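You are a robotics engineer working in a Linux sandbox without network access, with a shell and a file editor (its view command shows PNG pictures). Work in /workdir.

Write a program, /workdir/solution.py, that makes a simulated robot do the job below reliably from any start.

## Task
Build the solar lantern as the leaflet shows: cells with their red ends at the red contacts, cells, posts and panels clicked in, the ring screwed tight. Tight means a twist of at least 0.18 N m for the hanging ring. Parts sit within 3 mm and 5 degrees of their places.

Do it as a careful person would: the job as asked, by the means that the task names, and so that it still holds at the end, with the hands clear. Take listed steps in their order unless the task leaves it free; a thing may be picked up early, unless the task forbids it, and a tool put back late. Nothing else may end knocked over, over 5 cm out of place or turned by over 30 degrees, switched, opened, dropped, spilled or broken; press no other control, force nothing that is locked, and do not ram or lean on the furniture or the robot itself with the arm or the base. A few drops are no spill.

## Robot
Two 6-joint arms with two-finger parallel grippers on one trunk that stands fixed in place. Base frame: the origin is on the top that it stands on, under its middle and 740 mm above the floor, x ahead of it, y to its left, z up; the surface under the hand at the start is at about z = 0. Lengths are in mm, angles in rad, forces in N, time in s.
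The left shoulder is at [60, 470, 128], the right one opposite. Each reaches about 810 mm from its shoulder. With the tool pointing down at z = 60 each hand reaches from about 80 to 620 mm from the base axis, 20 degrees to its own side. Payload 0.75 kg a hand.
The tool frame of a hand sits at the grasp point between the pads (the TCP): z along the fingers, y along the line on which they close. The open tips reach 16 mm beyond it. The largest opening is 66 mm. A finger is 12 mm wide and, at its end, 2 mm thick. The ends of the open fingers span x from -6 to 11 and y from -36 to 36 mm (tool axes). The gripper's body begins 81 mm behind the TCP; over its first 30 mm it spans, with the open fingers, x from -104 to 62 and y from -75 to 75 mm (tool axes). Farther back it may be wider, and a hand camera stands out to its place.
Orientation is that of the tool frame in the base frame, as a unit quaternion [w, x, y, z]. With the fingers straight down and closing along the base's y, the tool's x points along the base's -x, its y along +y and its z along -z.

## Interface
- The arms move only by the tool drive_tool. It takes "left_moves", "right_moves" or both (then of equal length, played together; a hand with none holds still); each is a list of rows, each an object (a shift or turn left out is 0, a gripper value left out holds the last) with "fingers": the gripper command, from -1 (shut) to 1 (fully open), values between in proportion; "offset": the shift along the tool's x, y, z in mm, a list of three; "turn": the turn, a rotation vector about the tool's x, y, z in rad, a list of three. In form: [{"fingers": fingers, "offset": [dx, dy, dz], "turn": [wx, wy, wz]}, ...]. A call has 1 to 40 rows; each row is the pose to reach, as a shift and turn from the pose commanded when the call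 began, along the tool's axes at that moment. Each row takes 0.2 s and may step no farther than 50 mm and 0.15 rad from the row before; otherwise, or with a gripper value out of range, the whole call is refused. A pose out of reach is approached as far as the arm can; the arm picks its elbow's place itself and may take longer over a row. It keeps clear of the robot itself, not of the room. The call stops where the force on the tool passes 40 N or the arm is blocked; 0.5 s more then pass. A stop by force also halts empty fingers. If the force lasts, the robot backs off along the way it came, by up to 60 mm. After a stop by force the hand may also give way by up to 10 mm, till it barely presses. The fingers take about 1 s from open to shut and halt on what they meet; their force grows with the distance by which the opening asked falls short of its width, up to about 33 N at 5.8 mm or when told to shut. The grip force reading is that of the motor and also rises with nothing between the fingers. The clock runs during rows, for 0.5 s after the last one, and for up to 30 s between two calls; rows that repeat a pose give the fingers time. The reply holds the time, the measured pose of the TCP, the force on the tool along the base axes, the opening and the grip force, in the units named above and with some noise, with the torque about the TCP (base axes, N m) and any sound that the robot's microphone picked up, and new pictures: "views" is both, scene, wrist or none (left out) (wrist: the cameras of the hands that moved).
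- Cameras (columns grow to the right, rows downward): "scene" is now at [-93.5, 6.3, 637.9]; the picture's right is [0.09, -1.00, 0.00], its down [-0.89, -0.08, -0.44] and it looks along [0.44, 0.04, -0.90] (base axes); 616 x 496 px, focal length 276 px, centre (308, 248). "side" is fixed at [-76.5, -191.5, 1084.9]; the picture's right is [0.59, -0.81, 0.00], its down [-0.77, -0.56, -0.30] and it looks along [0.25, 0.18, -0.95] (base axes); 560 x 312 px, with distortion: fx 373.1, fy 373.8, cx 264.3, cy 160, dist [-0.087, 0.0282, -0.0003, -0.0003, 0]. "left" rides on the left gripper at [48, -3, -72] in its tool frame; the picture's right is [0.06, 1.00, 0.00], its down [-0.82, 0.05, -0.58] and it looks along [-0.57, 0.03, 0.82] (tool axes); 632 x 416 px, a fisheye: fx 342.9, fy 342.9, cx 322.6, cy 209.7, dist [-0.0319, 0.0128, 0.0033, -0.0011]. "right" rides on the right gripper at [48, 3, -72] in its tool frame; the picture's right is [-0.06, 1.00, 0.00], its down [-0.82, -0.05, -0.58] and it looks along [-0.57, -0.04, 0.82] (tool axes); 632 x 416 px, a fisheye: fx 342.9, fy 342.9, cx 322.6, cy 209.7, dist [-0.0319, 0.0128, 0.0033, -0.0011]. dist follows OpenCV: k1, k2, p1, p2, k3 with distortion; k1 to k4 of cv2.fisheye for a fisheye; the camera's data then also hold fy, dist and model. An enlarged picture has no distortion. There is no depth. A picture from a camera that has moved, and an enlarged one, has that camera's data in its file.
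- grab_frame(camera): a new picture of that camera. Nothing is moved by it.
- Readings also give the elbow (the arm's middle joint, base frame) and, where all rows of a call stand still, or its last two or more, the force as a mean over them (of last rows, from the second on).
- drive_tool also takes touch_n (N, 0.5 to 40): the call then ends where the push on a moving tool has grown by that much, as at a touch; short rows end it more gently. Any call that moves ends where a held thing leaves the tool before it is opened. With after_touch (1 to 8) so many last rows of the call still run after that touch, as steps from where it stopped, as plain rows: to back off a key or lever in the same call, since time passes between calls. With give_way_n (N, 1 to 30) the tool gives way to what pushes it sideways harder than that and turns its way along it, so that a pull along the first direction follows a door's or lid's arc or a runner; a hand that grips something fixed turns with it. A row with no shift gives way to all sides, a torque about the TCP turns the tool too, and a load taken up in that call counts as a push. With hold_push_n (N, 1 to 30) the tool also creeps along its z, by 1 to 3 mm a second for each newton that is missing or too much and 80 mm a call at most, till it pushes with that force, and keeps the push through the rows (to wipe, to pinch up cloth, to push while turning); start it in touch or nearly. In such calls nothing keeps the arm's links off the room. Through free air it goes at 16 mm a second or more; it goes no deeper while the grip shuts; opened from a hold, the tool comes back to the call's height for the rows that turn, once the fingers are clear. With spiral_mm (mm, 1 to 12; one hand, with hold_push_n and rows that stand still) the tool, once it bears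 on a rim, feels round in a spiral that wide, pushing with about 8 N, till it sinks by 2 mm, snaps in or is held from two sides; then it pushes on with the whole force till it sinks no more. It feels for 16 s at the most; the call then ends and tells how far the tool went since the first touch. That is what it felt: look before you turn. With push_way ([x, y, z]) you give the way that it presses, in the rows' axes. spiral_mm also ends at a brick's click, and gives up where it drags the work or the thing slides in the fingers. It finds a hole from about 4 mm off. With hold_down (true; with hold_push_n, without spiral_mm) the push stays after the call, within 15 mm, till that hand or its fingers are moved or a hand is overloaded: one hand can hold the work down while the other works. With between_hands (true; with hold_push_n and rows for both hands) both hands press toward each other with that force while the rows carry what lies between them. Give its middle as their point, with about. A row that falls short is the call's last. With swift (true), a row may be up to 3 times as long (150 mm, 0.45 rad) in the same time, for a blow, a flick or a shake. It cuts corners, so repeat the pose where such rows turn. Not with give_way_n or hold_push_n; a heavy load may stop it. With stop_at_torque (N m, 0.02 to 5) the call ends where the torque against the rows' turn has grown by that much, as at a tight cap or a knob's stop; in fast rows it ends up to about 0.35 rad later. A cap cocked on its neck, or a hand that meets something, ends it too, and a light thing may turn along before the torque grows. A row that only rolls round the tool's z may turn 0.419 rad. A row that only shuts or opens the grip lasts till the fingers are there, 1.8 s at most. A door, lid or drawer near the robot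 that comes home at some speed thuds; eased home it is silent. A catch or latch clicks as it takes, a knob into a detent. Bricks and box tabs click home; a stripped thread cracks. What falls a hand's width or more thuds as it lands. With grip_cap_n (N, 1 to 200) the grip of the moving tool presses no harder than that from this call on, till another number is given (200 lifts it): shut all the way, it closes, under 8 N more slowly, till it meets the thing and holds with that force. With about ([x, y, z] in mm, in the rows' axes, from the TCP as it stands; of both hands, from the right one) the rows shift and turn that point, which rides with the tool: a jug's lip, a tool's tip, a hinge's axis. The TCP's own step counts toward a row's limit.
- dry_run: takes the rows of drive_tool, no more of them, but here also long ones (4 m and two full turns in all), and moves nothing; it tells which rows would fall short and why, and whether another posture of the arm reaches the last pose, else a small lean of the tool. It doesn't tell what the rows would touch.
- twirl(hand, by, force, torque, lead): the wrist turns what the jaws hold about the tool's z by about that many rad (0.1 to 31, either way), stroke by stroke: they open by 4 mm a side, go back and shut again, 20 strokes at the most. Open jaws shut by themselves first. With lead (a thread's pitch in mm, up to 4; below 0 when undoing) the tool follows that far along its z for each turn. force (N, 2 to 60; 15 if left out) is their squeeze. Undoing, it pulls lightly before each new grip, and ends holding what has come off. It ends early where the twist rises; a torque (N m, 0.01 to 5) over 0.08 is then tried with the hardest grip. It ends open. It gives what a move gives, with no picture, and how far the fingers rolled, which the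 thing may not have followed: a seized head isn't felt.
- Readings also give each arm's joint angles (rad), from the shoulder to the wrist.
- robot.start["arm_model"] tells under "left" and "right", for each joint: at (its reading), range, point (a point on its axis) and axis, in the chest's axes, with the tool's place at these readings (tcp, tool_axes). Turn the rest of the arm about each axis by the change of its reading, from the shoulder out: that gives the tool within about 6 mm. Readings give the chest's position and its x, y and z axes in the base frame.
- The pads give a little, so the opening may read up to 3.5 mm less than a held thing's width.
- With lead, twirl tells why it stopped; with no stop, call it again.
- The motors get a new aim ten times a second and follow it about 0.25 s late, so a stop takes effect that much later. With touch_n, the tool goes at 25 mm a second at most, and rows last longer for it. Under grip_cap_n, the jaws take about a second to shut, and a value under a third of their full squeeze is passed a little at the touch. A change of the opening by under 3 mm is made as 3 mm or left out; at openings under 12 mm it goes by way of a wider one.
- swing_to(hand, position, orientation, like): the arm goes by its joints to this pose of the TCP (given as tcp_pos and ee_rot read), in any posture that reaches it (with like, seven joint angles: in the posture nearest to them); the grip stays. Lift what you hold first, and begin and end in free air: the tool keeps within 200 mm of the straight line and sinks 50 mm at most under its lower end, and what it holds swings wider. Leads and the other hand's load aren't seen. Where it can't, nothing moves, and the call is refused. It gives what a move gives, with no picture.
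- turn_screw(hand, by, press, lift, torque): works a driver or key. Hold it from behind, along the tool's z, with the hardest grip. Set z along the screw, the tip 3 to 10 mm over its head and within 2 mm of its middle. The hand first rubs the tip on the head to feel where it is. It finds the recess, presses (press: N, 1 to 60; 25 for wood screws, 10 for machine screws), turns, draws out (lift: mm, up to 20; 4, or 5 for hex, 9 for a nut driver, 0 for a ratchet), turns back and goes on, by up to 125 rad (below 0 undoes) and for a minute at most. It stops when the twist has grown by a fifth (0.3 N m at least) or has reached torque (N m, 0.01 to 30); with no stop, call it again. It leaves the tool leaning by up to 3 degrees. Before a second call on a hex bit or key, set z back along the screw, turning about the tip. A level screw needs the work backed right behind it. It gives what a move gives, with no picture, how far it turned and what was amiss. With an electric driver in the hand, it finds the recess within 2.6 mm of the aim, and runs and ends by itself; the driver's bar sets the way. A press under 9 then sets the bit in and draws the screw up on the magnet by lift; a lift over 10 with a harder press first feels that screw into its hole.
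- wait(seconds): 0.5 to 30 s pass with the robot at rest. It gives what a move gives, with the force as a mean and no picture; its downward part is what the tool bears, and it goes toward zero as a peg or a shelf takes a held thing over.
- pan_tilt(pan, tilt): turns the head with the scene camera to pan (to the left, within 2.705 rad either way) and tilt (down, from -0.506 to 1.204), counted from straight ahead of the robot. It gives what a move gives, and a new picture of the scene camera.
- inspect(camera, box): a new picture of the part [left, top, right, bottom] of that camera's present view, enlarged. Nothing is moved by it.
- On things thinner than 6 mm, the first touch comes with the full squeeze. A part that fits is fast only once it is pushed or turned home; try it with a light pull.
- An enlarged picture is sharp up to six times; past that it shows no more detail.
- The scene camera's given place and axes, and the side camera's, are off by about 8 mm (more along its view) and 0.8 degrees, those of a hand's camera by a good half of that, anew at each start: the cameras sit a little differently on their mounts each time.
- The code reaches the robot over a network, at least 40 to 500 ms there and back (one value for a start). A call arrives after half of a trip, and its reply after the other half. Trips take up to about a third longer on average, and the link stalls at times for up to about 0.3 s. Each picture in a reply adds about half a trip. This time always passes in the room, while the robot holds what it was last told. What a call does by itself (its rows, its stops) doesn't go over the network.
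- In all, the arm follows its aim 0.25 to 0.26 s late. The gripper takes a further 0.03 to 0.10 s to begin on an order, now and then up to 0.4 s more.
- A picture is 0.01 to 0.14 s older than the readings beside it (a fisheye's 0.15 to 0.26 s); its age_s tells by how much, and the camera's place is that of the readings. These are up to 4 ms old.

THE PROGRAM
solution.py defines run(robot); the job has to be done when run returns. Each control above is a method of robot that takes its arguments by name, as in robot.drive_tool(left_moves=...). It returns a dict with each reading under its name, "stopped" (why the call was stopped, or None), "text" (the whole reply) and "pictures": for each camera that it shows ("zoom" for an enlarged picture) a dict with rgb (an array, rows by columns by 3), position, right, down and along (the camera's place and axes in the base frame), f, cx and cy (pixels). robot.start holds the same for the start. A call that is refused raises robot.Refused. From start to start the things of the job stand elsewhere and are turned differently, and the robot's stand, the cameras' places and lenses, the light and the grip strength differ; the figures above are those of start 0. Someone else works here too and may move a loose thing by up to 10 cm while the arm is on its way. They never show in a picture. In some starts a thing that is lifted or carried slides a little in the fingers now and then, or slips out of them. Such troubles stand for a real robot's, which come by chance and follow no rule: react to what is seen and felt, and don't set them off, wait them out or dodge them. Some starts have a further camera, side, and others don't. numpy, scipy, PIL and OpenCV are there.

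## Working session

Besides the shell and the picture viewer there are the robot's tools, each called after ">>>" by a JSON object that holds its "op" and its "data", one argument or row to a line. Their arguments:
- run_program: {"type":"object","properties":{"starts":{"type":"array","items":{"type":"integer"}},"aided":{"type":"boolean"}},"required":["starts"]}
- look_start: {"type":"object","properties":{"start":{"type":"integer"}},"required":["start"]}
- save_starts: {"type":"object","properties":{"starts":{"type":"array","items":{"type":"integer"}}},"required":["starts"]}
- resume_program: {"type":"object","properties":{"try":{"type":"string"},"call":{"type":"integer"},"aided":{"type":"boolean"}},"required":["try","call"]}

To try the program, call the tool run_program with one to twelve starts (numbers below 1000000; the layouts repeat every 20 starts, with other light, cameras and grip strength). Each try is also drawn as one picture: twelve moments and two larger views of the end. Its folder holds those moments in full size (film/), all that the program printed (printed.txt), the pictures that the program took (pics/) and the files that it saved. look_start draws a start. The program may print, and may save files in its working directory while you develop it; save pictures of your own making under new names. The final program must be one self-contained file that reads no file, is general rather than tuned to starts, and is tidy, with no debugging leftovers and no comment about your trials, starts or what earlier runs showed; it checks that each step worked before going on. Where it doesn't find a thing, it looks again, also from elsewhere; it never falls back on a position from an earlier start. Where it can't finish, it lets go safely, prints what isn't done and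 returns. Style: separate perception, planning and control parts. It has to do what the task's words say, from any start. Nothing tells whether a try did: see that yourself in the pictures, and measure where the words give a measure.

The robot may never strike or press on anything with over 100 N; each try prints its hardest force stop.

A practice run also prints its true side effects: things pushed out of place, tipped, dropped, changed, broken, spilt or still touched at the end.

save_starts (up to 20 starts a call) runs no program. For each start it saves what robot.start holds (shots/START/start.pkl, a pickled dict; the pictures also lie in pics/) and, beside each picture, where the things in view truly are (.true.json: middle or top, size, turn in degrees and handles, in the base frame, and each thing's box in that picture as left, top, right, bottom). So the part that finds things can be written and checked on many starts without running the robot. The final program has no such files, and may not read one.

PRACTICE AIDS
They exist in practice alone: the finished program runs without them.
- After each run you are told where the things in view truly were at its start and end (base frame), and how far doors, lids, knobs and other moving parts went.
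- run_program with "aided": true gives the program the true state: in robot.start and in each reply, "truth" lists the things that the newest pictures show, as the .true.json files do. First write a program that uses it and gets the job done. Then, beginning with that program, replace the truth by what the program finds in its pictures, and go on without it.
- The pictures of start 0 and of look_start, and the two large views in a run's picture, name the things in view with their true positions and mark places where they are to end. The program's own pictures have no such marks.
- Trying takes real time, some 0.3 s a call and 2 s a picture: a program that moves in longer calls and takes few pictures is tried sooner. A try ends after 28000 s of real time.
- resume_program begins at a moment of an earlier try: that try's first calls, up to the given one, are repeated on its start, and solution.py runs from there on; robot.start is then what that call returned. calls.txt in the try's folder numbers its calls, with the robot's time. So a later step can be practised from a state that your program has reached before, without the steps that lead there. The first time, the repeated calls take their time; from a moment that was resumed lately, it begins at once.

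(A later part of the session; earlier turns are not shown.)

```bash
cd /workdir && cat src/g_bench.py
```

```text
# ---------------------------------------------------------------- the bench: what stands where

HEAD_POSES = [(0, 1.15), (0.15, 1.05), (-0.15, 1.2)]
# Camera's side (from the direction of reach), tilt and distance of the looks that calibrate an arm.
CALIBRATION_LOOKS = [(180, 0, 300), (140, 25, 280), (90, 15, 250), (50, -20, 260), (-20, -45, 240), (-70, -15, 250),
                     (-110, 20, 250), (-170, 30, 250)]
SCENE_PLAY = spread(0.7, 1, 0.02, 0.03)     # how far the scene camera may disagree with a hand's
SURE = 0.45     # the share of an outline that a picture has to bear out


def in_grip(kind, slide=1.5, yaw=1.5):
    """How far a part may lie between the fingers from where it is believed to lie."""
    return np.r_[slide, 0.4, slide, np.radians([1.0, 1.8 * slide * kind.swing, yaw])]


class Bench:
    """The robot's knowledge of the work top, and the looks that keep it true."""

    def __init__(self, robot):
        self.link = Link(robot)
        self.hands = self.link.hands
        self.arms = {hand: Arm(self.link, hand) for hand in self.hands}
        self.eyes = {hand: Camera(self.link, hand.side, hand.camera) for hand in self.hands}
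        self.fixtures = [Body(foot_shape(), Pose(hand.foot)) for hand in self.hands] + [Body(mast_shape())]
        self.scene = self.calibration = self.base = self.home = None
        self.parts, self.trays = [], []

    def everything(self):
        return self.fixtures + self.parts + [body for hand in self.hands for body in hand.bodies]

    def lantern(self, kinds=None):
        return [part for part in self.parts if self.base in part.chain() and (kinds is None or part.kind in kinds)]

    def loose(self, kind=None):
        return [part for part in self.parts if part.parent is None and part is not self.base and kind in (None, part.kind)]

    def seated(self, kind, seat):
        """The part that sits in a seat, or None."""
        return next((part for part in self.lantern([kind]) if np.linalg.norm((part.local.p - seat.p)[:2]) < 1), None)

    def missing(self):
        """The kinds of the parts that are yet to be found."""
        missing = [kind for kind, _ in STEPS]
        for part in self.parts:
            if part.kind in missing:
                missing.remove(part.kind)
        return missing

    def surroundings(self, part):
        """All that stands on the work top, but for one part and what it bears."""
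        return [body for body in self.fixtures + self.parts if part not in body.chain()]

    def spots(self, part):
        return bare_spots(part.kind, self.surroundings(part) + self.trays)

    def room(self, hand):
        return Room([body for body in self.everything() if hand.tool not in body.chain()])

    def park(self, hand):
        place = hand.foot * [0, 0.9, 0] + [340, 0, 240]
        if np.linalg.norm(hand.tool.pose.p - place) > 40:
            self.arms[hand].travel(self.room(hand), Pose(place, hand_down(hand.azimuth(place) + 180)))

    def make_way(self, hand):
        for other in self.hands:
            if other is not hand:
                self.park(other)

    def look(self, hand, points=None, margin=12):
        """A picture by a hand's camera, once the arm has come to rest."""
        self.link.call("wait", seconds=0.5)
        return self.eyes[hand].view(points, margin)

    def tiles(self):
        """Enlarged pictures by the scene camera that cover the work top."""
        return [self.scene.view(np.vstack([oblong((-30, 340), (y - 170, y + 170), z) for z in (0, 100)]), 0)
                for y in (-250, 0, 250)]

    def prepare(self, attempt):
        """Calibrate the cameras and the arms on the larger parts, and find the rest."""
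        self.make_way(None)
        pan, tilt = HEAD_POSES[attempt % len(HEAD_POSES)]
        picture = self.link.call("pan_tilt", pan=pan, tilt=tilt)["pictures"]["scene"]
        self.scene = Camera(self.link, "scene", Body(local=camera_pose(picture)))
        self.calibration = Calibration(self.hands, self.scene.body)
        self.parts, self.fixtures = [], self.fixtures[:3]
        self.scene.balance([200, 0, 0], self.everything())
        self.parts = find_parts(self.tiles(), [BASE, DECK, ROOF], self.everything(), doubt=12)
        self.base = next((part for part in self.parts if part.kind is BASE), None)
        if not self.base:
            raise Setback("the base is not in sight")
        for part in self.parts:
            self.calibration.add(None, self.scene.view(corners_of([part])), part, self.everything())
        self.calibration.solve()
        leaflet = find_parts([self.scene.view()], [LEAFLET], self.everything(), doubt=4)
        if not leaflet and attempt < len(HEAD_POSES):
            raise Setback("the leaflet is not in sight")
        self.fixtures += leaflet
        for hand in self.hands:
            self.calibrate(hand)
        tiles = self.tiles()
        for part in self.parts:
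            if not self.still_there(tiles, part):
                raise Setback(f"the {part.kind.name} moved while the arms were calibrated")
        self.parts += find_parts(tiles, self.missing(), self.everything())
        sides = [[part for part in self.loose() if part.pose.p[1] * side > 0] for side in SIDES]
        self.trays = [tray_under(parts) for parts in sides if parts]
        self.home = self.base.pose

    def calibrate(self, hand):
        Fit({hand.camera: spread(4, 4, 0.3, 0.3)}, hand.bodies).acquire(self.look(hand), hand.fingers, 40, play=3)
        self.calibration.add_fingers(hand)
        for look in CALIBRATION_LOOKS:
            self.take_bearing(hand, self.base, *look)
        for part in self.loose():
            if abs(part.pose.p[1] - hand.foot[1]) < 350:
                self.take_bearing(hand, part, -150, -10, 220)
        self.park(hand)
        misses = [miss for s, miss in zip(self.calibration.sightings, self.calibration.solve()) if s.hand is hand]
        if len(misses) < 5 or np.median(misses) > 3:
            raise Setback(f"the {hand.side} arm's sightings don't agree")

    def take_bearing(self, hand, landmark, yaw, tilt, distance):
        """Add a hand's look at a landmark to the calibration, if the hand can get there."""
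        point = landmark.pose([0, 0, 45])
        route = plan_route(hand, self.room(hand), gaze(hand, point, hand.azimuth(point) + yaw, tilt, distance))
        if not route or not self.arms[hand].attempt(route):
            return
        known = sum(s.hand is hand for s in self.calibration.sightings)
        if known == 0:
            self.eyes[hand].balance(point, self.everything())
        placed = landmark.local
        if known < 3:
            Fit({hand.tool: spread(25, 25, 4, 4)}, self.everything()).acquire(self.look(hand), [landmark], 110, tries=5)
            landmark.place(hand.pose_at(hand.q) @ hand.tool.pose.inv() @ landmark.pose)
            hand.update(hand.q, hand.width)
        view = self.look(hand, corners_of([landmark]), 20)
        fit = Fit({landmark: spread(4, 4, 0.7, 1)}, self.everything()).refine([(view, [landmark])], 4.0)
        seen = fit.support()[0] > SURE
        if seen:
            self.calibration.add(hand, view, landmark, self.everything())
        landmark.local = placed
        if seen and self.calibration.solve().max() > 6:
            self.calibration.sightings.pop()
            self.calibration.solve()

    def track(self, views, bodies, frame, near, far, reach, variants=()):
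        """Fit a frame near where it is believed to be, or up to reach mm off if that suits the pictures clearly better.

        Returns how well the first picture bears it out."""
        searches = [(near, ())] + [(far, (view, bodies, reach * view.scale(bodies[0]), variants, 2)) for view in views]
        searches.append((near, (views[0], bodies, 6 * views[0].scale(bodies[0]), (), 2, 1.2)))
        best, share, found = -1.0, 0.0, frame.local
        for deviations, search in searches:
            fit = Fit({frame: deviations, self.scene.body: SCENE_PLAY}, self.everything())
            if search:
                fit.acquire(*search)
            fit.refine([(view, bodies) for view in views], 1.0 if search else 1.7 * near[:3].max())
            merit = sum(fit.merit(view) for view in views)
            if merit > best + 0.06 and not (search and fit.strain() > 3.5):
                best, share, found = merit, fit.support(view=views[0])[0], frame.local
            fit.restore(fit.priors)
            if share > 0.93:
                break
        frame.local = found
        return share

    def watch(self, hand, part, margin):
        """Pictures of a part by a hand's camera and by the scene camera."""
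        return [self.look(hand, corners_of([part]), margin), self.scene.view(corners_of([part]), 15)]

    def locate(self, hand, part):
        """Fit a part that the hand is about to take. Returns how far off it was."""
        believed = part.local
        near, far = standing(part, 2.4, 0.4, 4), standing(part, 12, *((0.8, 12) if part.kind in PANES else (6, 12, 3)))
        if self.track(self.watch(hand, part, 35), [part], part, near, far, 20) < 0.55:
            part.local = believed
            if part in self.loose():
                self.parts.remove(part)
            raise Setback(f"the {part.kind.name} is not where it was seen")
        return gap(believed, part.local)[0]

    def check_grip(self, hand):
        """Fit the part in a hand."""
        believed, kind = hand.pinch.local, hand.load.kind
        swings = [(hand.pinch, np.radians([0, 0, 0, 0, angle * kind.swing, 0])) for angle in (-14, -7, 7, 14)]
        if self.track(self.watch(hand, hand.load, 30), [hand.load], hand.pinch, in_grip(kind), in_grip(kind, 5, 3), 10, swings) < 0.35:
            hand.pinch.local = believed
            raise Setback(f"the {kind.name} is not seen in the fingers")

    def check_pane(self, hand):
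        """Fit the pane in a hand: first across its plane, then within it."""
        believed, pane = hand.pinch.local, hand.load
        view = self.look(hand, corners_of([pane]), 45)

        def across(play):
            return Fit({hand.pinch: in_grip(pane.kind) * [0.01, 1, 0.01, 1, 0.01, 1]}, self.everything()).refine([(view, [pane])], play)

        across(2.5)
        match_ends(view, pane, hand.pinch)
        if across(1.0).support()[0] < SURE and self.in_scene(pane) < 0.6:
            hand.pinch.local = believed
            raise Setback(f"the {pane.kind.name} is not seen in the fingers")

    def in_scene(self, part):
        """How well the scene camera bears out a part's place."""
        fit = Fit({self.scene.body: SCENE_PLAY}, self.everything()).refine([(self.scene.view(corners_of([part]), 15), [part])], 2.0)
        fit.restore(fit.priors)
        return fit.support()[0]

    def sight(self, hand, play, grip_too=False):
        """Fit the lantern under the part that a hand holds, by that hand's camera and the scene camera.

        Returns by how much that changes the place of the part over the lantern."""
        marks, before = self.lantern(hand.load.kind.marks), self.base.pose.inv() @ hand.load.pose
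        bodies = marks + [hand.load]
        points = corners_of(bodies)
        near = points[np.linalg.norm(points - hand.load.pose.p, axis=1) < 70]
        sights = [(self.look(hand, near, 25), bodies if grip_too else marks), (self.scene.view(points), bodies)]
        self.fit_lantern(sights, play, {hand.pinch: in_grip(hand.load.kind) / 2} if grip_too else {})
        return gap(before, self.base.pose.inv() @ hand.load.pose)[0]

    def fit_lantern(self, sights, play, free):
        """Fit the lantern, along with other free frames."""
        self.base.local, mount = flat(*self.base.pose.p[:2], BASE.rest, self.base.pose.yaw), self.scene.body.local
        frames = {self.base: spread(play, 0.5, 0.15, play / 2), self.scene.body: SCENE_PLAY, **free}
        fit = Fit(frames, self.everything())
        for reach in (play, play + 3):
            if fit.refine(sights, reach).support(self.lantern())[0] >= SURE:
                self.scene.body.local = mount
                return
            fit.restore(fit.priors)
        raise Setback("the lantern is not where it was seen")

    def find_lantern(self):
        """Fit the lantern by the scene camera, though it may have been shifted or turned."""
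        bodies, believed = self.lantern(), self.base.local
        view = self.scene.view(corners_of(bodies), 50)
        turned = yaw_variants(self.base, range(-40, 41, 10))
        if self.track([view], bodies, self.base, spread(2.4, 0.5, 0.15, 2), spread(70, 0.5, 0.15, 25), 115, turned) < SURE:
            self.base.local = believed
            raise Setback("the lantern is not in sight")

    def still_there(self, tiles, part):
        placed = part.local
        there = confirm(facing(tiles, part), part, self.everything()) > 0.35 and gap(placed, part.local)[0] < 5
        part.local = placed
        return there

    def survey(self):
        """Find the loose parts that have gone astray."""
        tiles = self.tiles()
        astray = [part for part in self.loose() if not self.still_there(tiles, part)]
        self.parts = [part for part in self.parts if part not in astray]
        self.parts += find_parts(tiles, self.missing(), self.everything(), toppled=True)

    def check_seat(self, kind, seat):
        """A part that is missing may have dropped into its seat, or nearly so."""
        if kind not in self.missing() or self.seated(kind, seat):
            return
        place = self.base.pose @ seat
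        view = self.scene.view(place(kind.shape.vertices), 20)
        trials = [Part(kind, place @ flat(0, 0, 0, yaw)) for yaw in range(0, max(kind.period, 1), 10)]
        match, part = max(((confirm(view, part, self.everything(), 2), part) for part in trials), key=lambda entry: entry[0])
        if match > 0.55 and np.linalg.norm(part.pose.p - place.p) < 8:
            self.parts.append(part)
            turn = (place.inv() @ part.pose).yaw
            if kind is RING or abs(wrap(turn, max(kind.period, 1))) < 3:
                part.parent, part.local = self.base, seat @ flat(0, 0, 0, turn * (kind is RING))

    def search(self, kind):
        """Look over the work top with the hands' cameras till a loose part of this kind is found."""
        for hand in self.hands:
            self.make_way(hand)
            for x, share in itertools.product((230, 80), (0.7, 0.4, 0.1)):
                point = np.array([x, share * hand.foot[1], 0])
                route = plan_route(hand, self.room(hand), gaze(hand, point, hand.azimuth(point) + 180, 0, 290))
                if route and self.arms[hand].attempt(route):
                    self.parts += find_parts([self.look(hand)], [kind], self.everything(), toppled=True)
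                if self.loose(kind):
                    return
        raise Setback(f"no {kind.name} is to be found")
```

```bash
cd /workdir && cat src/f_arm.py
```

```text
# ---------------------------------------------------------------- control

STIFFNESS = np.array([43.0, 265.0, 227.0, 78.0, 37.0, 17.0])    # N m per rad
DRAG = np.array([4.5, 0.3, 0.3, 2.0, 1.3, 3.7]) / 1000          # rad of lag from friction without load
DROOP = np.array([0, 0, 0, 0, -0.002, 0])                       # rad by which a freed joint rests off its aim
SHOULDER = np.eye(6)[1]
NOTCH = 0.0008                                                  # half a step of a motor, in rad


class Setback(Exception):
    """Something did not go as planned."""


class Link:
    """Calls the robot, and keeps the hands' models abreast of its readings."""

    def __init__(self, robot):
        self.robot = robot
        self.hands = [Hand(side, robot.start) for side in ("left", "right")]
        self.snaps = self.pops = 0      # how often a click fit has been heard to take, and to let go
        self.reply = robot.start

    @property
    def clicks(self):
        return self.snaps - self.pops

    def call(self, name, **arguments):
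        try:
            reply = getattr(self.robot, name)(**arguments)
        except self.robot.Refused as refusal:
            raise Setback(f"{name} was refused: {refusal}") from refusal
        sounds = " ".join(line for line in reply["text"].splitlines() if line.startswith("heard"))
        self.snaps, self.pops = self.snaps + sounds.count("snap"), self.pops + sounds.count("pop")
        if "left_tcp_pos" in reply:
            self.reply = reply
            for hand in self.hands:
                angles = np.array(reply[f"{hand.side}_joint angles"])[JOINTS]
                hand.update(hand.chain.sharpened(angles, reply[f"{hand.side}_tcp_pos"]), reply[f"{hand.side}_grip_width"])
        return reply


class Arm:
    """Drives one soft arm, aiming each joint ahead of its goal by what weight and friction cost it."""

    def __init__(self, link, hand):
        self.link, self.hand, self.chain = link, hand, hand.chain
        self.way = np.ones(6)
        self.bias, self.droop = np.zeros((2, 6)), DROOP
        self.aim = hand.q - self.chain.weight(hand.q) / STIFFNESS
        self.in_step = False

    def lag(self, q, way):
        sag = self.chain.weight(q) / STIFFNESS
        return sag - way * (DRAG + 0.56 * np.abs(sag)) + np.where(way > 0, *self.bias)

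    def neutral(self, step=0.0):
        """The aim that bears just the arm's weight, where it is or a step further on."""
        q = self.hand.q + step
        return q - self.chain.weight(q) / STIFFNESS - self.droop

    def learn(self, miss, gain):
        """Correct the lag, for the way each joint went last, by how far it has come to rest beyond its goal."""
        self.bias = np.clip(self.bias + gain * np.clip(miss, -0.008, 0.008) * [self.way > 0, self.way < 0], -0.02, 0.02)

    def driven(self, step, joints, push=0.0):
        """The aim for a step or a push, in which only these joints are driven through their friction."""
        moving = np.isin(range(6), joints) & (np.abs(step + push) > NOTCH / 2)
        self.way = np.where(moving, np.sign(step + push), self.way)
        q = self.hand.q + step
        return np.where(moving, q - self.lag(q, self.way), self.neutral(step)) + push

    def synchronise(self):
        """After a stop the commanded pose is uncertain; in free air, command it outright."""
        if not self.in_step:
            aim = self.neutral()
            pose = self.chain.pose(aim)
            *xyz, w = Rotation.from_matrix(pose.R).as_quat().tolist()
            like = np.insert(aim, 2, 0.0).tolist()
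            with contextlib.suppress(Setback):
                self.link.call("swing_to", hand=self.hand.side, position=pose.p.tolist(), orientation=[w, *xyz], like=like)
                self.aim, self.in_step = aim, True

    def send(self, aims):
        """Play a list of joint aims, one a row."""
        while aims:
            origin, rows = self.chain.pose(self.aim), []
            for aim in aims[:40]:
                twist = origin.twist_to(self.chain.pose(aim))
                if np.linalg.norm(twist[3:]) > 2.9:
                    break
                rows.append({"offset": twist[:3].tolist(), "turn": twist[3:].tolist()})
            reply = self.link.call("drive_tool", **{f"{self.hand.side}_moves": rows})
            self.aim, aims = aims[len(rows) - 1], aims[len(rows):]
            stopped, load = reply["stopped"] or ("at the end of its reach" * ("out of reach" in reply["text"])), self.hand.load
            if stopped:
                self.aim, self.in_step = self.hand.q, False
            if load and ("left the tool" in stopped or self.hand.width < max(load.kind.width - 5.5, 0.5)):
                self.hand.drop()
                raise Setback(f"the {load.kind.name} slipped out of the fingers")
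            if stopped:
                raise Setback(f"the arm was {stopped}")

    def spaced(self, aims, pace):
        """Fill in aims so that no step is longer than pace."""
        filled = [self.aim]
        for aim in aims:
            count = int(stride(self.chain.pose(filled[-1]), self.chain.pose(aim)) / pace) + 1
            filled += list(np.linspace(filled[-1], aim, count + 1)[1:])
        return filled[1:]

    def follow(self, path, pace, free=True):
        """Go along a list of postures, easing in and out. In free air the misses teach the lag."""
        poses = [self.chain.pose(q) for q in path]
        lengths = np.cumsum([0] + [stride(a, b) + 1e-6 for a, b in zip(poses, poses[1:])])
        marks, step = [0.0], 0.0
        while marks[-1] < lengths[-1]:
            step = min(pace, 2 * step + 4, 0.45 * (lengths[-1] - marks[-1]) + 0.8)
            marks.append(marks[-1] + step)
        postures = np.array([np.interp(marks[1:], lengths, angles) for angles in np.transpose(path)]).T
        sent, driven, aims = self.hand.q, np.zeros(6, bool), [self.neutral()]
        for q in postures:
            moving = (np.abs(q - sent) > NOTCH) | (driven & ((q - sent) * self.way > 0))
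            self.way = np.where(moving, np.sign(q - sent), self.way)
            sent, driven = np.where(moving, q, sent), driven | moving
            aims.append(np.where(moving, q - self.lag(q, self.way), aims[-1]))
        self.send(self.spaced(aims[1:], 29.0) + aims[-1:])
        if free:
            self.learn((self.hand.q - sent) * driven, 0.35)

    def slide(self, goal, pace=10.0, free=True):
        """Move the tool straight to a pose."""
        self.synchronise()
        path = straight(self.hand, self.hand.q, goal)
        if path is None or self.hand.leeway(path[-1]) < -0.05:
            raise Setback("a pose is out of reach")
        self.follow(path, pace, free)

    def travel(self, room, goal):
        self.synchronise()
        route = plan_route(self.hand, room, goal)
        if route is None:
            raise Setback("there is no free route")
        self.go(route)

    def go(self, route):
        self.synchronise()
        self.follow(route, 20.0 if self.hand.load else 26.0)

    def attempt(self, route):
        """Try a route with an empty hand. Returns whether it got to the end."""
        with contextlib.suppress(Setback):
            self.go(route)
            return True
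        return False

    def settle(self, goal, point, tolerance=1.3):
        """Bring the tool to a pose, judged at a point that is given in its frame."""
        for _ in range(3):
            if np.linalg.norm(self.hand.tool.pose(point) - goal(point)) < tolerance and gap(self.hand.tool.pose, goal)[1] < 0.7:
                break
            self.slide(goal)

    def motion(self, point):
        """How a point, given in the tool's frame, shifts and turns with each joint."""
        return self.chain.jacobian(self.hand.q + self.hand.offsets, self.hand.tool.pose(point))

    def hover(self, goal, point, height):
        """Go to where a dip by the shoulder takes the tool to a pose, and a point that rides with it so far down."""
        q = self.hand.joints_for(goal, self.hand.q)
        if q is None:
            raise Setback("a pose is out of reach")
        self.settle(self.hand.pose_at(q + SHOULDER * height / self.motion(point)[2, 1]), point)

    def dip(self, goal, point, height):
        """Lower a point by the shoulder, to some height over its goal, and steer it there with the wrist.

        While the shoulder moves, the wrist's joints are shaken free of their friction and settle close to their aims."""
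        pose, J, step = self.hand.tool.pose, self.motion(point), np.zeros(6)
        miss = np.r_[goal(point) - pose(point), rotvec(goal.R @ pose.R.T)[2]]
        step[[1, 3, 4, 5]] = np.linalg.solve(J[[0, 1, 2, 5]][:, [1, 3, 4, 5]], miss)
        step += SHOULDER * height / J[2, 1]
        wanted, aim = self.hand.q + step, self.driven(step, [1, 5])
        self.send(self.spaced([aim], 8.0) + [aim])
        if height > 0:
            self.droop = self.droop + [0, 0, 0, 0.5, 0.5, 0] * np.clip(self.hand.q - wanted, -0.008, 0.008)

    def stir(self, point, radius):
        """Circle a point with the wrist, while the push on it stays as it is."""
        steps = np.linalg.solve(self.motion(point)[:2, 3:5], circle(radius, 0, 6)[:, :2].T).T
        self.send([self.aim + np.r_[0, 0, 0, step, 0] for step in steps for _ in range(2)] + [self.aim] * 2)

    def press(self, force, point, sideways=(0, 0)):
        """Push down at a point, given in the tool's frame, and keep pushing. Only the shoulder goes along.

        Returns the force as it reads."""
        aim = self.driven(np.zeros(6), [1], np.r_[sideways, -force] @ self.motion(point)[:3] / 1000 / STIFFNESS)
        self.send(self.spaced([aim], 3.0) + [aim] * 2)
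        return np.linalg.norm(self.link.reply[f"{self.hand.side}_force"])

    def relax(self):
        """Take the force off the tool without moving it."""
        self.send(self.spaced([self.neutral()], 6.0))

    def roll_left(self):
        """How much farther the tool can turn about its own axis."""
        return self.chain.limits[5, 1] - 0.2 - self.chain.handedness * self.hand.q[5]

    def roll(self, angle, pause=0):
        """Turn the tool about its own axis. Returns the twist on it, read after a pause of so many rows."""
        aim = self.aim + np.eye(6)[5] * angle * self.chain.handedness
        self.send(self.spaced([aim], 50.0) + [aim] * pause)
        return -self.hand.tool.pose.R[:, 2] @ self.link.reply[f"{self.hand.side}_torque"]

    def jaws(self, width):
        command = float(np.clip(2 * width / WIDEST - 1, -1, 1))
        self.link.call("drive_tool", **{f"{self.hand.side}_moves": [{"fingers": command}]})
        return self.hand.width
```

```bash
cd /workdir && cat src/e_kin.py
```

```text
# ---------------------------------------------------------------- planning: kinematics

JOINTS = [0, 1, 3, 4, 5, 6]
ELBOW_LIMIT = -548.0    # a wall stands to the right of the work top


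class Chain:
    """An arm's six joints as its motors reckon them."""

    def __init__(self, model, chest):
        self.zero = np.array(model["at"])[JOINTS]
        self.limits = np.array(model["range"])[JOINTS]
        self.points = np.array(model["point"])[JOINTS] + chest
        self.axes = unit(np.array(model["axis"])[JOINTS])
        self.tip = Pose(np.add(model["tcp"], chest), from_axes(*model["tool_axes"]))
        self.handedness = np.sign(self.axes[5] @ self.tip.R[:, 2])     # of the last joint, about the tool's z

    def walk(self, q):
        """The joints' axes and points, and the tool's pose."""
        R, shift = np.eye(3), np.zeros(3)
        axes, points = np.empty((6, 3)), np.empty((6, 3))
        for i, angle in enumerate(q - self.zero):
            axes[i], points[i] = R @ self.axes[i], R @ self.points[i] + shift
            R = R @ rot(self.axes[i] * angle)
            shift = points[i] - R @ self.points[i]
        return axes, points, Pose(shift, R) @ self.tip

    def pose(self, q):
        return self.walk(q)[2]

    def jacobian(self, q, point):
        """How a point that rides with the tool shifts and turns with each joint."""
        axes, points, _ = self.walk(q)
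        return np.vstack([np.cross(axes, point - points).T, axes.T])

    def sharpened(self, q, tcp):
        """The joints' coarse readings, changed by as little as makes them agree with the tool's finer one."""
        return q + np.linalg.pinv(self.jacobian(q, np.array(tcp))[:3]) @ (tcp - self.pose(q).p)

    def weight(self, q):
        """The torques, in N m, that the arm's own weight puts on its joints."""
        axes, points, tool = self.walk(q)
        torques = np.zeros(6)
        for newtons, place, carriers in ((6.5, points[2], 2), (2.0, points[4], 3), (7.0, tool([-8, 0, -125]), 6)):
            torques[:carriers] -= newtons * np.cross(axes, place - points)[:carriers, 2] / 1000
        return torques

    def seed(self, pose):
        """Joints that reach toward the pose with the elbow up."""
        foot = self.points[0]
        azimuth = [np.arctan2(p[1] - foot[1], p[0] - foot[0]) for p in (pose([0, 0, -200]), self.points[4])]
        waist = self.zero[0] + self.axes[0, 2] * wrap(azimuth[0] - azimuth[1], 2 * np.pi)
        q = np.array([waist, 0, 1.6, 0, 1.5, 0])
        axes, _, tool = self.walk(q)
        between = tool.R.T @ pose.R
        q[5] = np.arctan2(between[1, 0] - between[0, 1], between[0, 0] + between[1, 1]) * (axes[5] @ tool.R[:, 2])
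        return q

    def solve(self, pose, near=None):
        """The joints for a pose, next to near if that is given; None if there are none."""
        q = self.seed(pose) if near is None else np.array(near, float)
        for _ in range(25):
            axes, points, tool = self.walk(q)
            miss = np.r_[(pose.p - tool.p) / 300, rotvec(pose.R @ tool.R.T)]
            if np.abs(miss).max() < 1e-6:
                return q if near is not None else np.r_[q[:5], wrap(q[5], 2 * np.pi)]
            J = np.vstack([np.cross(axes, tool.p - points).T / 300, axes.T])
            step = np.linalg.solve(J.T @ J + 1e-6 * np.eye(6), J.T @ miss)
            q += step * min(1.0, 0.5 / np.abs(step).max())
        return None


class Hand:
    """Where one gripper truly is: its chain, with the joints' offsets that were found by sight."""

    def __init__(self, side, start):
        self.side = side
        self.chain = Chain(start["arm_model"][side], np.array(start["chest position"]))
        self.offsets = np.zeros(6)
        self.q, self.width, self.load = self.chain.zero, WIDEST, None
        self.tool = Body(palm_shape())
        self.mount = self.chain.tip.inv() @ camera_pose(start["pictures"][side])
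        self.camera = Body(lens_shape(), self.mount, self.tool)
        self.fingers = [Body(finger_shape(s), parent=self.tool) for s in SIDES]
        self.pinch = Body(local=PINCH, parent=self.tool)
        self.bodies = [self.tool, self.camera] + self.fingers
        self.update(self.q, WIDEST)

    @property
    def foot(self):
        return self.chain.points[0] * [1, 1, 0]

    @property
    def grip(self):
        """The tool's pose in the frame of the part that it holds."""
        return (self.pinch.local @ self.load.local).inv()

    def update(self, q, width):
        self.q, self.width = q, width
        self.tool.local = self.pose_at(q)
        for s, finger in zip(SIDES, self.fingers):
            finger.local = Pose([0, s * width / 2, 0])

    def drop(self):
        """The load has gone; till it is seen again it is taken to lie below."""
        part, pose = self.load, self.load.pose
        self.load, part.parent, part.local = None, None, flat(*pose.p[:2], part.kind.rest, pose.yaw)

    def pose_at(self, q):
        return self.chain.pose(q + self.offsets)

    def joints_for(self, pose, near=None):
        """The motor angles that put the tool at this pose, or None."""
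        true = self.chain.solve(pose, None if near is None else near + self.offsets)
        return None if true is None else true - self.offsets

    def leeway(self, q):
        """How far, in rad, a posture is from the joints' limits, a straight elbow or wrist, the wall and the mast."""
        if q is None:
            return -1.0
        points, limits = self.chain.walk(q + self.offsets)[1], self.chain.limits
        forearm = np.linspace(points[2], points[4], 5)
        mast = np.linalg.norm(np.cross(forearm - MAST.p, MAST.R[:, 2]), axis=1).min()
        spare = min(points[2][1] - ELBOW_LIMIT, mast - 110)
        return min(*(q - limits[:, 0]), *(limits[:, 1] - q), (q[2] - 0.4) / 3, q[4] - 0.3, spare / 300)

    def reaches(self, pose):
        """Whether the tool can get to a nearby pose."""
        return self.leeway(self.joints_for(pose, self.q)) > -0.04

    def pieces(self, pose, width=None, loaded=True):
        """The shapes and poses of the gripper, and of its load, with the tool at this pose."""
        width = self.width if width is None else width
        pieces = [(self.tool.shape, pose), (self.camera.shape, pose @ self.camera.local)]
        pieces += [(finger.shape, pose @ Pose([0, s * width / 2, 0])) for s, finger in zip(SIDES, self.fingers)]
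        if loaded and self.load:
            pieces.append((self.load.shape, pose @ self.grip.inv()))
        return pieces

    def imagined(self, pose, width, part=None, grip=None):
        """A copy of this hand at another pose, to plan with."""
        ghost = copy.copy(self)
        ghost.q, ghost.width = self.joints_for(pose), width
        ghost.pinch, ghost.load = Body(), part and Body(part.shape, grip.inv())
        return ghost

    def azimuth(self, point):
        """The direction, in degrees, from the shoulder to a point."""
        return np.degrees(np.arctan2(point[1] - self.foot[1], point[0] - self.foot[0]))


# ---------------------------------------------------------------- planning: room, routes and grips

FOOT_RIM = 118.0
WORK_PLACE = np.array([205.0, 25.0, BASE.rest])
SLACK = 2.5     # how far the jaws open to let go
SIDESTEPS = [np.zeros(3)] + [rot_z(a) @ [r, 0, 0] for r in (25, 55, 110) for a in (180, 135, -135, 0, 90, -90, 45, -45)]


class Room:
    """Everything that a hand has to keep clear of."""

    def __init__(self, bodies):
        self.things = [(body.shape, body.pose.inv(), body.centre, body.pose(body.shape.skin)) for body in bodies]

    def clearance(self, pieces, enough=15.0):
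        least = enough
        for shape, pose in pieces:
            corners, centre, into_piece = pose(shape.vertices), pose(shape.centre), pose.inv()
            low, high = corners.min(0) - enough, corners.max(0) + enough
            least = min(least, corners[:, 2].min())
            for other, into_other, middle, skin in self.things:
                if np.linalg.norm(middle - centre) < shape.radius + other.radius + enough:
                    near = skin[((skin > low) & (skin < high)).all(1)]
                    if len(near):
                        least = min(least, shape.clearance(into_piece(near)).min())
                    least = min(least, other.clearance(into_other(corners)).min())
        return least


def stride(a, b):
    """The length of a step between two poses, with a turn counted at 200 mm a radian."""
    distance, angle = gap(a, b)
    return max(distance, 200 * np.radians(angle))


def straight(hand, q, goal):
    """Postures along a straight line from posture q to a pose; None if it leaves the arm's reach."""
    start, path = hand.pose_at(q), [q]
    for share in np.linspace(0, 1, int(stride(start, goal) / 8) + 2)[1:]:
        path.append(hand.joints_for(start.toward(goal, share), path[-1]))
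        if path[-1] is None:
            return None
    return path


def plan_route(hand, room, goal):
    """Postures from the present one to the goal, with as wide a berth as can be had; None if there are none."""
    return next(filter(None, (route_over(hand, room, goal, margin) for margin in (12.0, 7.0, 4.0))), None)


def route_over(hand, room, goal, margin):
    """Up as far as need be, across, and down."""
    ends = [hand.q, hand.joints_for(goal)]
    if hand.leeway(ends[1]) < 0:
        return None
    poses = [hand.pose_at(q) for q in ends]

    def clear(path, wanted):
        return (all(hand.leeway(q) > min(0, hand.leeway(hand.q)) - 0.02 for q in path)
                and all(room.clearance(hand.pieces(hand.pose_at(q))) >= wanted for q in path))

    def climb(q, pose, height):
        least = min(margin, room.clearance(hand.pieces(pose)) - 1.5)
        for aside in SIDESTEPS:
            above = pose.shifted(rot_z(hand.azimuth(pose.p)) @ aside).raised(max(0, height - pose.p[2]))
            if clear([hand.joints_for(above, q)], margin):
                path = straight(hand, q, above)
                if path and clear(path[1:-1], least):
                    return path
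        return None

    lowest = min(pose.p[2] for pose in poses)
    for height in np.arange(lowest, max(lowest + 100, 360), 25):
        up = climb(ends[0], poses[0], height)
        down = up and climb(ends[1], poses[1], height)
        if down:
            count = int(np.abs(down[-1] - up[-1]) @ [30, 25, 20, 12, 12, 7]) + 3
            across = list(np.linspace(up[-1], down[-1], count))
            if clear(across, margin - 1):
                return up + across[1:-1] + down[::-1]
    return None


def ease(hand, room, stations, brush=0.0):
    """How well the hand fits at each (pose, opening) of a list: more is better, below 0 it doesn't.

    It may brush things by so many mm."""
    q, leeway = None, 0.25
    for pose, _ in stations:
        q = hand.joints_for(pose, q)
        leeway = min(leeway, hand.leeway(q))
        if leeway < 0.02 - 0.008 * brush:
            return -1.0
    clearance = brush + min(room.clearance(hand.pieces(pose, width, loaded=False), 8.0) for pose, width in stations)
    return -1.0 if clearance < 0.2 else 1 + np.sqrt(clearance) + 4 * leeway - 0.15 * abs(q[3]) - 0.05 * abs(q[5])


def headroom(room, part):
    """How far a part has to rise to be clear of everything."""
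    return next((h for h in range(0, 160, 10) if room.clearance([(part.shape, part.pose.raised(h))]) > 4), 0)


def way_out(hand, part):
    """The tool's poses that lift a part. One that lies under the rim of the arm's foot is tipped up and drawn out first."""
    tool, skin = hand.tool.pose, part.pose(part.shape.skin)
    reach = np.linalg.norm(skin[:, :2] - hand.foot[:2], axis=1)
    if reach.min() > FOOT_RIM or skin[:, 2].max() > 35:
        return [tool.raised(25)]
    along = unit(part.pose.R[:, 0] * [1, 1, 0])
    along *= np.sign(along @ (part.centre - hand.foot))
    heel = Pose(skin[reach.argmin()])
    turn = np.cross(along, [0, 0, 1]) * 8 / (along @ (tool(FINGERTIP) - heel.p))
    tipped = (heel @ Pose(R=rot(turn)) @ heel.inv() @ tool).raised(2)
    drawn = tipped.shifted(along * (FOOT_RIM - reach.min() + 2))
    return [tipped, drawn, Pose(drawn.p, tool.R).raised(20)]


def backed(pose, distance):
    return pose @ Pose([0, 0, -distance])


def taking(kind, tool):
    """The (pose, opening) pairs that a hand goes through to take a part."""
    wide = min(kind.width + 12, WIDEST)
    return [(tool, wide), (tool.raised(25), kind.width), (backed(tool, 20), wide), (backed(tool, 45), WIDEST)]


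def putting(kind, tool, entry):
    loose = kind.width + SLACK
    return [(tool, loose), (backed(tool, 15), loose), (backed(tool, 40), loose), (tool.raised(entry + kind.hover), kind.width)]


def ranked(hand, room, options, brush=0.0):
    """Those of the (choice, stations) options that fit, as (ease, choice), the easiest first."""
    eased = [(ease(hand, room, stations, brush), choice) for choice, stations in options]
    return sorted([entry for entry in eased if entry[0] >= 0], key=lambda entry: -entry[0])


def ways_to_put(hand, room, kind, grip, place, entry, brush=0.0):
    """The poses in which a part, so gripped, can be put in a place."""
    poses = [place @ Pose(R=R) for R in kind.alike]
    return ranked(hand, room, [(pose, putting(kind, pose @ grip, entry)) for pose in poses], brush)


@dataclass
class Grasp:
    hand: Hand
    grip: Pose      # the tool in the part's frame
    take: Pose      # the turn that relabels the part's frame before it is taken
    put: Pose       # where the part is to end


def plan_grasp(hand, room, part, grips, place, entry):
    """The best way for a hand to take a part and put it in a place, or None."""
    kind, grasps = part.kind, []
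    for grip in grips:
        takes = ranked(hand, room, [(Pose(R=R), taking(kind, part.pose @ Pose(R=R) @ grip)) for R in kind.alike])
        puts = takes and ways_to_put(hand, room, kind, grip, place, entry)
        if puts:
            awkward = 0.02 * (180 - grip.lean) + 0.1 * np.linalg.norm(grip(FINGERTIP)[:2])
            grasps.append((takes[0][0] + puts[0][0] - awkward, Grasp(hand, grip, takes[0][1], puts[0][1])))
    for _, grasp in sorted(grasps, key=lambda entry: -entry[0]):
        lift = max(25, headroom(room, part))
        laden = hand.imagined((part.pose @ grasp.take @ grasp.grip).raised(lift), kind.width, part, grasp.grip)
        if laden.q is not None and plan_route(laden, room, (grasp.put @ grasp.grip).raised(entry + kind.hover)):
            return grasp
    return None


def plan_fitting(hands, room, part, seat):
    """A grasp that takes a part to its seat, or None."""
    nearest = sorted(hands, key=lambda hand: np.linalg.norm(hand.foot - [seat.p, part.pose.p], axis=1).sum())
    kind = part.kind
    grips = kind.spare if part.pose.lean > 45 and kind in (COLUMN, POST) else kind.grips
    return next(filter(None, (plan_grasp(hand, room, part, grips, seat, kind.entry) for hand in nearest)), None)


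def plan_approach(hand, room, seat):
    """The seat, turned so that the part in the hand can be brought to it with the most ease; None if it can't."""
    kind = hand.load.kind
    ways = [wound_back(hand, pose) if kind is RING else pose
            for _, pose in ways_to_put(hand, room, kind, hand.grip, seat, kind.entry, 2.0)]
    return next((pose for pose in ways if plan_route(hand, room, pose.raised(kind.entry + kind.hover) @ hand.grip)), None)


def plan_detour(hands, room, part, seat, spots):
    """A grasp that sets a part down on one of the spots, from where a new grasp takes it to its seat."""
    kind = part.kind
    for spot in spots if kind.stand is not None else ():
        for hand in hands:
            for turn in (0, 35, -35, 90):
                place = flat(*spot, kind.stand, hand.azimuth(spot) + turn)
                grasp = plan_grasp(hand, room, part, kind.grips + kind.spare, place, 0)
                if grasp and plan_fitting(hands, room, Part(kind, grasp.put), seat):
                    return grasp
    return None


def plan_rest(hand, room, spots):
    """A place on one of the spots where the part in the hand can be set down, or None."""
    kind = hand.load.kind
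    for spot in spots:
        place = flat(*spot, kind.stand or 0, hand.load.pose.yaw)
        for _, pose in ways_to_put(hand, room, kind, hand.grip, place, 0, 2.0):
            if plan_route(hand, room, pose.raised(10) @ hand.grip):
                return pose
    return None


def wound_back(hand, place):
    """A round part's place, turned so that the wrist has its whole range left to screw it in."""
    q = hand.joints_for(place @ hand.grip)
    q[5] = -hand.chain.handedness * (hand.chain.limits[5, 1] - 0.2)
    return flat(*place.p, (hand.pose_at(q) @ hand.grip.inv()).yaw)


def plan_push(hand, room, point):
    """The tool's pose that sets the shut fingertips on a point from above, or None."""
    for tilt in (0, 12, 24):
        leans = [rot_z(a) @ rot_y(tilt) @ rot_z(-a) for a in range(0, 360, 45 if tilt else 360)]
        poses = [Pose(point, lean) @ grip(0, 0, hand.azimuth(point) + yaw) for lean in leans for yaw in range(0, 360, 45)]
        for _, pose in ranked(hand, room, [(pose, [(pose.raised(h), 0) for h in (6, 20)]) for pose in poses], -2.5)[:3]:
            if plan_route(hand, room, pose.raised(20)):
                return pose
    return None


def tray_under(parts):
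    """The tray that these parts wait on, taken to be a little wider than they stand."""
    corners = corners_of(parts)
    low, high = corners.min(0) - 20, corners.max(0) + 20
    return Body(Shape([block((low[0], high[0]), (low[1], high[1]), (0, 8), "slate")]))


def berth(points, bodies):
    """How far each point lies from the nearest of the bodies."""
    return np.min([body.shape.clearance(body.pose.inv()(points)) for body in bodies], axis=0)


def bare_spots(kind, bodies):
    """Places on the work top with room to set a part down, those near the robot first."""
    grid = np.array([[x, y, 4.0] for x in range(90, 300, 20) for y in range(-200, 201, 20)])
    reach = np.linalg.norm(kind.shape.vertices[:, :2], axis=1).max()
    return [point[:2] for point in grid[berth(grid, bodies) > max(33, 0.8 * reach + 5)]]


def plan_stand(base, home, bodies):
    """Where the lantern had best stand: toward where both hands work at ease, but close to its home."""
    toward = WORK_PLACE - home.p
    best = home.p + unit(toward) * np.clip(42, np.linalg.norm(toward) - 30, np.linalg.norm(toward))
    footprint = base.shape.skin[base.shape.skin[:, 2] < 5]
    stand = base.pose
    for share in np.linspace(0, 1, 30)[1:]:
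        further = base.pose.shifted((best - base.pose.p) * [share, share, 0])
        if berth(further(footprint), bodies).min() < min(12, berth(stand(footprint), bodies).min()):
            break
        stand = further
    return stand


def gaze(hand, point, yaw, tilt, distance):
    """The tool's pose that shows a point in the camera's free half, just beyond the fingertips."""
    R = hand_down(yaw, tilt)
    return Pose(point - R @ (hand.camera.local.p * [1, 0, 1] + distance * unit([-0.38, 0, 1])), R)
```

```bash
cd /workdir && cat src/b_kit.py
```

```text
# ---------------------------------------------------------------- the kit's parts and the gripper

# Red, green, blue of a face turned up, and how freely its look may vary.
PAINTS = {
    "table": (112, 120, 126, 1.6), "room": (140, 140, 135, 2.5), "slate": (85, 97, 108, 1.0),
    "green": (46, 138, 73, 1.3), "white": (208, 213, 212, 1.0), "hole": (75, 78, 78, 1.4),
    "yellow": (220, 208, 25, 1.2), "ochre": (130, 120, 15, 1.4), "gold": (205, 170, 40, 1.2),
    "red": (205, 50, 48, 1.2), "teal": (55, 165, 170, 1.2), "black": (42, 42, 41, 1.0),
    "frost": (250, 255, 255, 1.2), "grey": (150, 158, 156, 1.2), "paper": (225, 222, 210, 1.2),
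    "mirror": (175, 175, 172, 1.3), "steel": (150, 155, 152, 2.0), "thread": (205, 203, 203, 1.6),
    "rust": (170, 75, 50, 1.8), "solar": (62, 55, 72, 1.6), "groove": (22, 22, 22, 1.0),
    "casing": (62, 60, 58, 1.0),
}
SIDES = (-1, 1)
ROD_TOP = 160.0
FINGERTIP = np.array([2.0, 0.0, 16.0])
PINCH = Pose([2.0, 0.0, 10.0])
WIDEST = 66.0
MAST = Pose([22, 0, 0], rot_y(-13))


def taper(lower, upper, paint, **options):
    return Solid(oblong(*lower), oblong(*upper), paint, **options)


def spot(radius, z, paint):
    return drum(radius, (z, z + 0.05), paint, corners=20, rims=(False, True))


def base_shape():
    solids = [block(both(56), both(46), (0, 5), "green"),
              drum(3, (3, 145), "steel", corners=16, rims=(False, False)),
              drum(3, (145, ROD_TOP - 1.2), "thread", corners=16, rims=(False, False)),
              drum(3, (ROD_TOP - 1.2, ROD_TOP), "thread", 2, corners=16, rims=(False, True)),
              block(both(11), (-48, -46), (9, 19), "black", seen=False)]
    for s in SIDES:
        end, side = (s * 56, s * 52.9), (s * 46, s * 42.9)
        solids += [block(end, both(46), (0, 25.7), "green"), block(both(56), side, (0, 25.7), "green"),
                   taper((end, both(46), 25.7), ((s * 56, s * 53.9), both(46), 27.1), "green"),
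                   taper((both(56), side, 25.7), (both(56), (s * 46, s * 43.9), 27.1), "green")]
        for y in (-21, 21):
            xs, ys = (s * 33.2, s * 34.8), (y - 7, y + 7)
            solids += [block(xs, ys, (5, 18), "rust" if s > 0 else "green"),
                       taper((xs, ys, 18), ((s * 33.75, xs[1]), ys, 19.2), "red" if s > 0 else "frost")]
            solids += [block((s * 23, s * 25), (y + t * 9.5, y + t * 12.5), (5, 17), "green") for t in SIDES]
    return Shape(solids)


def cell_shape():
    lying = Pose(R=rot_y(90))
    return Shape([drum(9, (-32.5, 24.3), "teal", at=lying), drum(9, (24.3, 31.3), "red", at=lying)])


def deck_shape():
    sockets = [block(both(4.4), both(4.4), (16, 16.05), "hole", at=flat(s * 46, t * 36), rims=(False, True))
               for s in SIDES for t in SIDES]
    return Shape([block(both(56), both(46), (4, 16), "white"), drum(13, (16, 28), "white"), spot(3.7, 28, "hole"),
                  block(both(52), both(42), (0, 4), "white", seen=False)] + sockets)


def column_shape():
    strips = [block((10, 12.6), both(2.2), (7.5, 49), "gold", at=flat(0, 0, 0, a)) for a in range(0, 360, 45)]
    return Shape([drum(12, (0, 56), "grey"), spot(3.9, 56, "hole")] + strips)


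def cone_shape():
    return Shape([drum(23, (0, 13.9), "slate", rims=(False, False)),
                  drum(23, (13.9, 14), "mirror", rims=(False, True)), spot(3.7, 14, "black")])


def post_shape():
    solids = [block(both(3), both(3), (8, 93), "groove"), block(both(4), both(4), (0, 8), "black")]
    for s in SIDES:
        for t in SIDES:
            rib = (s * 1.9, s * 6), (t * 1.9, t * 6)
            solids += [block(*rib, (8, 90), "black"),
                       taper((*rib, 90), ((s * 3.55, s * 6), (t * 3.55, t * 6), 93), "black")]
    return Shape(solids)


def pane_shape(width):
    full, blunt = (both(width / 2), both(1.5)), (both(width / 2 - 0.75), both(0.75))
    return Shape([block(*full, (3, 80), "frost"), taper((*full, 80), (*blunt, 83), "frost", smooth=True, rims=(False, "soft")),
                  taper((*blunt, 0), (*full, 3), "frost", smooth=True, rims=("soft", False))], rack=24)


def roof_shape():
    return Shape([block(both(60), both(50), (5.5, 10.6), "yellow"), drum(13, (10.6, 23), "yellow"), spot(3.7, 23, "ochre")])


def seal_shape():
    return Shape([drum(11, (0, 8), "red"), spot(3.7, 8, "hole")])


def ring_shape():
    section = circle(4, 0, 12) + [14.9, 0, 0]
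    turns = [section @ rot_y(a).T + [0, 0, 31.3] for a in np.linspace(0, 360, 19)]
    hoop = [Solid(a, b, "black", smooth=True, rims=(False, False)) for a, b in zip(turns, turns[1:])]
    return Shape(hoop + [drum(11, (0, 14), "black")])


def panel_shape():
    return Shape([block(both(45), both(13), (0, 5), "solar")])


def leaflet_shape():
    return Shape([block((0, 2), both(214), (0, 296), "paper", at=Pose(R=rot_y(35)))])


def foot_shape():
    return Shape([drum(110, (0, 11), "casing", corners=8, at=flat(0, 0, 0, 22.5)),
                  drum(68, (11, 80), "casing", corners=16), drum(58, (80, 160), "casing", corners=12),
                  block((-190, -70), both(55), (0, 70), "casing")])


def mast_shape():
    return Shape([drum(48, (0, 12), "grey", at=Pose(MAST.p), corners=12), block(both(20), both(20), (0, 450), "casing", at=MAST)])


def finger_shape(side):
    def section(back, xs):
        return oblong(xs, (side * 0.07 * back, side * (1.3 + 0.38 * back)), FINGERTIP[2] - back)

    tip, middle, knuckle = section(0, (-3.1, 7.0)), section(34, (-13, 14.8)), section(60, (-27, 31))
    return Shape([Solid(tip, middle, "black", rims=(True, False)), Solid(middle, knuckle, "black", seen=False),
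                  block((-27, 31), (side * 4, side * 26), (-44, -77), "black", seen=False)])


def palm_shape():
    boxes = [(both(22), both(75), (-77, -110)), (both(30), both(30), (-110, -215)),
             ((-50, -107), both(22), (-103, -152))]
    bracket = taper(((-20, -22), both(12), -81), ((-20, -90), both(12), -106), "black", seen=False)
    return Shape([block(*box, "black", seen=False) for box in boxes] + [bracket])


def lens_shape():
    return Shape([block(both(9), both(9), (-17, 0), "black", seen=False)])


def hand_down(yaw, tilt=0.0):
    """Fingers down, the camera on the side named by yaw, the wrist leaning that way by tilt."""
    return rot_z(yaw) @ rot_y(tilt) @ rot_x(180)


def grip(x, z, yaw=0.0, tilt=0.0):
    """The tool's pose in a part's frame: fingertips at height z, and x along yaw from its middle."""
    R = hand_down(yaw, tilt)
    return Pose(rot_z(yaw) @ [x, 0, z] - R @ FINGERTIP, R)


def turns(step):
    return [rot_z(a) for a in np.arange(0, 360, step)]


def leaning(x, z, tilts, yaws=(0,)):
    """Grips x off a part's middle, on either side, with the wrist leaning outward and the lowest fingertip corner at z."""
    return [grip(s * x, z + 5 * np.sin(np.radians(tilt)), yaw, s * tilt)
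            for yaw in yaws for tilt in tilts for s in (SIDES if x or tilt else (1,))]


def lying(height, middle, turns):
    """Poses of a toppled part, whose axis has its middle at some height over the work top or a tray."""
    return [Pose([0, 0, height + 4], R) @ Pose([0, 0, -middle]) for R in turns]


@dataclass(eq=False)
class Kind:
    name: str
    shape: Shape
    key: str            # the paint by which it is spotted
    period: float       # it looks the same after a turn by so many degrees; 0 if it is round
    rest: float         # height of its frame as it waits on a tray
    width: float = 0.0  # across the grip
    grips: list = field(default_factory=list)
    alike: tuple = ()   # turns in its own frame that make no difference to the build
    entry: float = 0.0  # height over its seat at which it first meets the lantern
    marks: tuple = ()   # the kinds of part by which its seat is sighted
    click: float = 0.0  # the hardest push, in N, that its click fit may take; 0 if it has none
    hover: float = 10.0  # height over its entry from which it is sighted
    proud: float = 2.5  # height over its seat at which it may stop when lowered
    spare: list = field(default_factory=list)   # grips for where the usual ones won't do
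    falls: list = field(default_factory=list)   # its poses when it has toppled
    match: float = 0.42     # how well a picture has to match it for it to count as found
    swing: float = 1.0      # how prone it is to swing between the fingers
    wobble: float = 0.0     # by how many degrees it may lean about its length as it waits
    stand: float = 0.0  # height of its frame on the bare work top; None if it would topple there


LEAFLET = Kind("leaflet", leaflet_shape(), "paper", 180, 12)
BASE = Kind("base", base_shape(), "green", 360, 1, 6, leaning(0, 144, (0, 20), range(0, 180, 45)), turns(360), stand=1)
CELL = Kind("cell", cell_shape(), "teal", 360, 20, 18, leaning(10, -4.5, [23], (0, 180)),
            [rot_x(a) for a in (0, -4, 4)], 14, [BASE], click=34, proud=7, stand=9)
DECK = Kind("deck", deck_shape(), "white", 180, 8, 26, [grip(-2, 19.5, yaw, 29) for yaw in range(0, 360, 30)],
            turns(180), ROD_TOP - 27, [BASE])
COLUMN = Kind("LED column", column_shape(), "gold", 45, 8, 25, leaning(0, 36, (0, 12)), turns(45), ROD_TOP - 51, [BASE, DECK],
              hover=15, spare=leaning(-4, 26, (40, 50)), falls=lying(12, 28, [rot_y(90)]))
CONE = Kind("mirror cone", cone_shape(), "mirror", 0, 8, 46, leaning(0, 3, (0, 12)), turns(30), ROD_TOP - 107, [BASE, DECK, COLUMN])
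POST = Kind("post", post_shape(), "black", 90, 9, 12, leaning(0, 73, (0, 12)), turns(90), 8, [DECK], click=22, hover=22,
            proud=4, spare=leaning(-1, 52, (40, 50)), falls=lying(6, 46, [rot_y(90), rot_y(-90)]))
PANE = dict(alike=turns(180), entry=85, marks=[DECK, POST], hover=15, proud=14, match=0.74, wobble=2, stand=None)
WIDE_PANE = Kind("wide pane", pane_shape(85), "frost", 180, 8, 3,
                 [grip(x, 69, 0, tilt) for x, tilt in ((0, 8), (0, 15), (12, 0), (24, -8))], **PANE)
NARROW_PANE = Kind("narrow pane", pane_shape(65), "frost", 180, 8, 3,
                   [grip(x, 60, 0, tilt) for x, tilt in ((0, 0), (0, 15), (14, -8))], **PANE)
PANES = (WIDE_PANE, NARROW_PANE)
ROOF = Kind("roof", roof_shape(), "yellow", 180, 8, 26, leaning(0, 14, (0, 12), range(0, 180, 30)), turns(180),
            ROD_TOP - 118.2, [BASE, DECK, POST])
SEAL = Kind("seal", seal_shape(), "red", 0, 8, 22, leaning(0, 2, (0, 15)), turns(30), ROD_TOP - 141.2, [BASE, ROOF], swing=0.05)
RING = Kind("ring", ring_shape(), "black", 180, 8, 8, [grip(2, 24)], turns(180), ROD_TOP - 153.2, [BASE, ROOF, SEAL],
            spare=leaning(0, 34, (15, 22)) + [flat(s * 14.9, 0) @ side for s in SIDES for side in leaning(-2, 26, [45], [90])],
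            falls=lying(11.2, 14, [rot_x(102), rot_x(-102)]))
PANEL = Kind("solar panel", panel_shape(), "solar", 180, 16, 26, leaning(30, 1, (0, 10, 20)) + leaning(38, 1, (0, 10)),
             turns(180), 2, [ROOF], click=34, proud=7)
ON_THE_ROD = (DECK, COLUMN, CONE, ROOF, SEAL)

# The leaflet's steps: each part and its seat in the base's frame.
STEPS = ([(CELL, flat(0, y, 14.6)) for y in (21, -21)]
         + [(DECK, flat(0, 0, 23)), (COLUMN, flat(0, 0, 51)), (CONE, flat(0, 0, 107))]
         + [(POST, flat(s * 46, t * 36, 30.6)) for s in (1, -1) for t in (1, -1)]
         + [(WIDE_PANE, flat(0, t * 36, 39)) for t in (1, -1)]
         + [(NARROW_PANE, flat(s * 46, 0, 39, 90)) for s in (1, -1)]
         + [(ROOF, flat(0, 0, 118.2)), (SEAL, flat(0, 0, 141.2)), (RING, flat(0, 0, 154))]
         + [(PANEL, flat(0, y, 128.8)) for y in (31, -31)])
```

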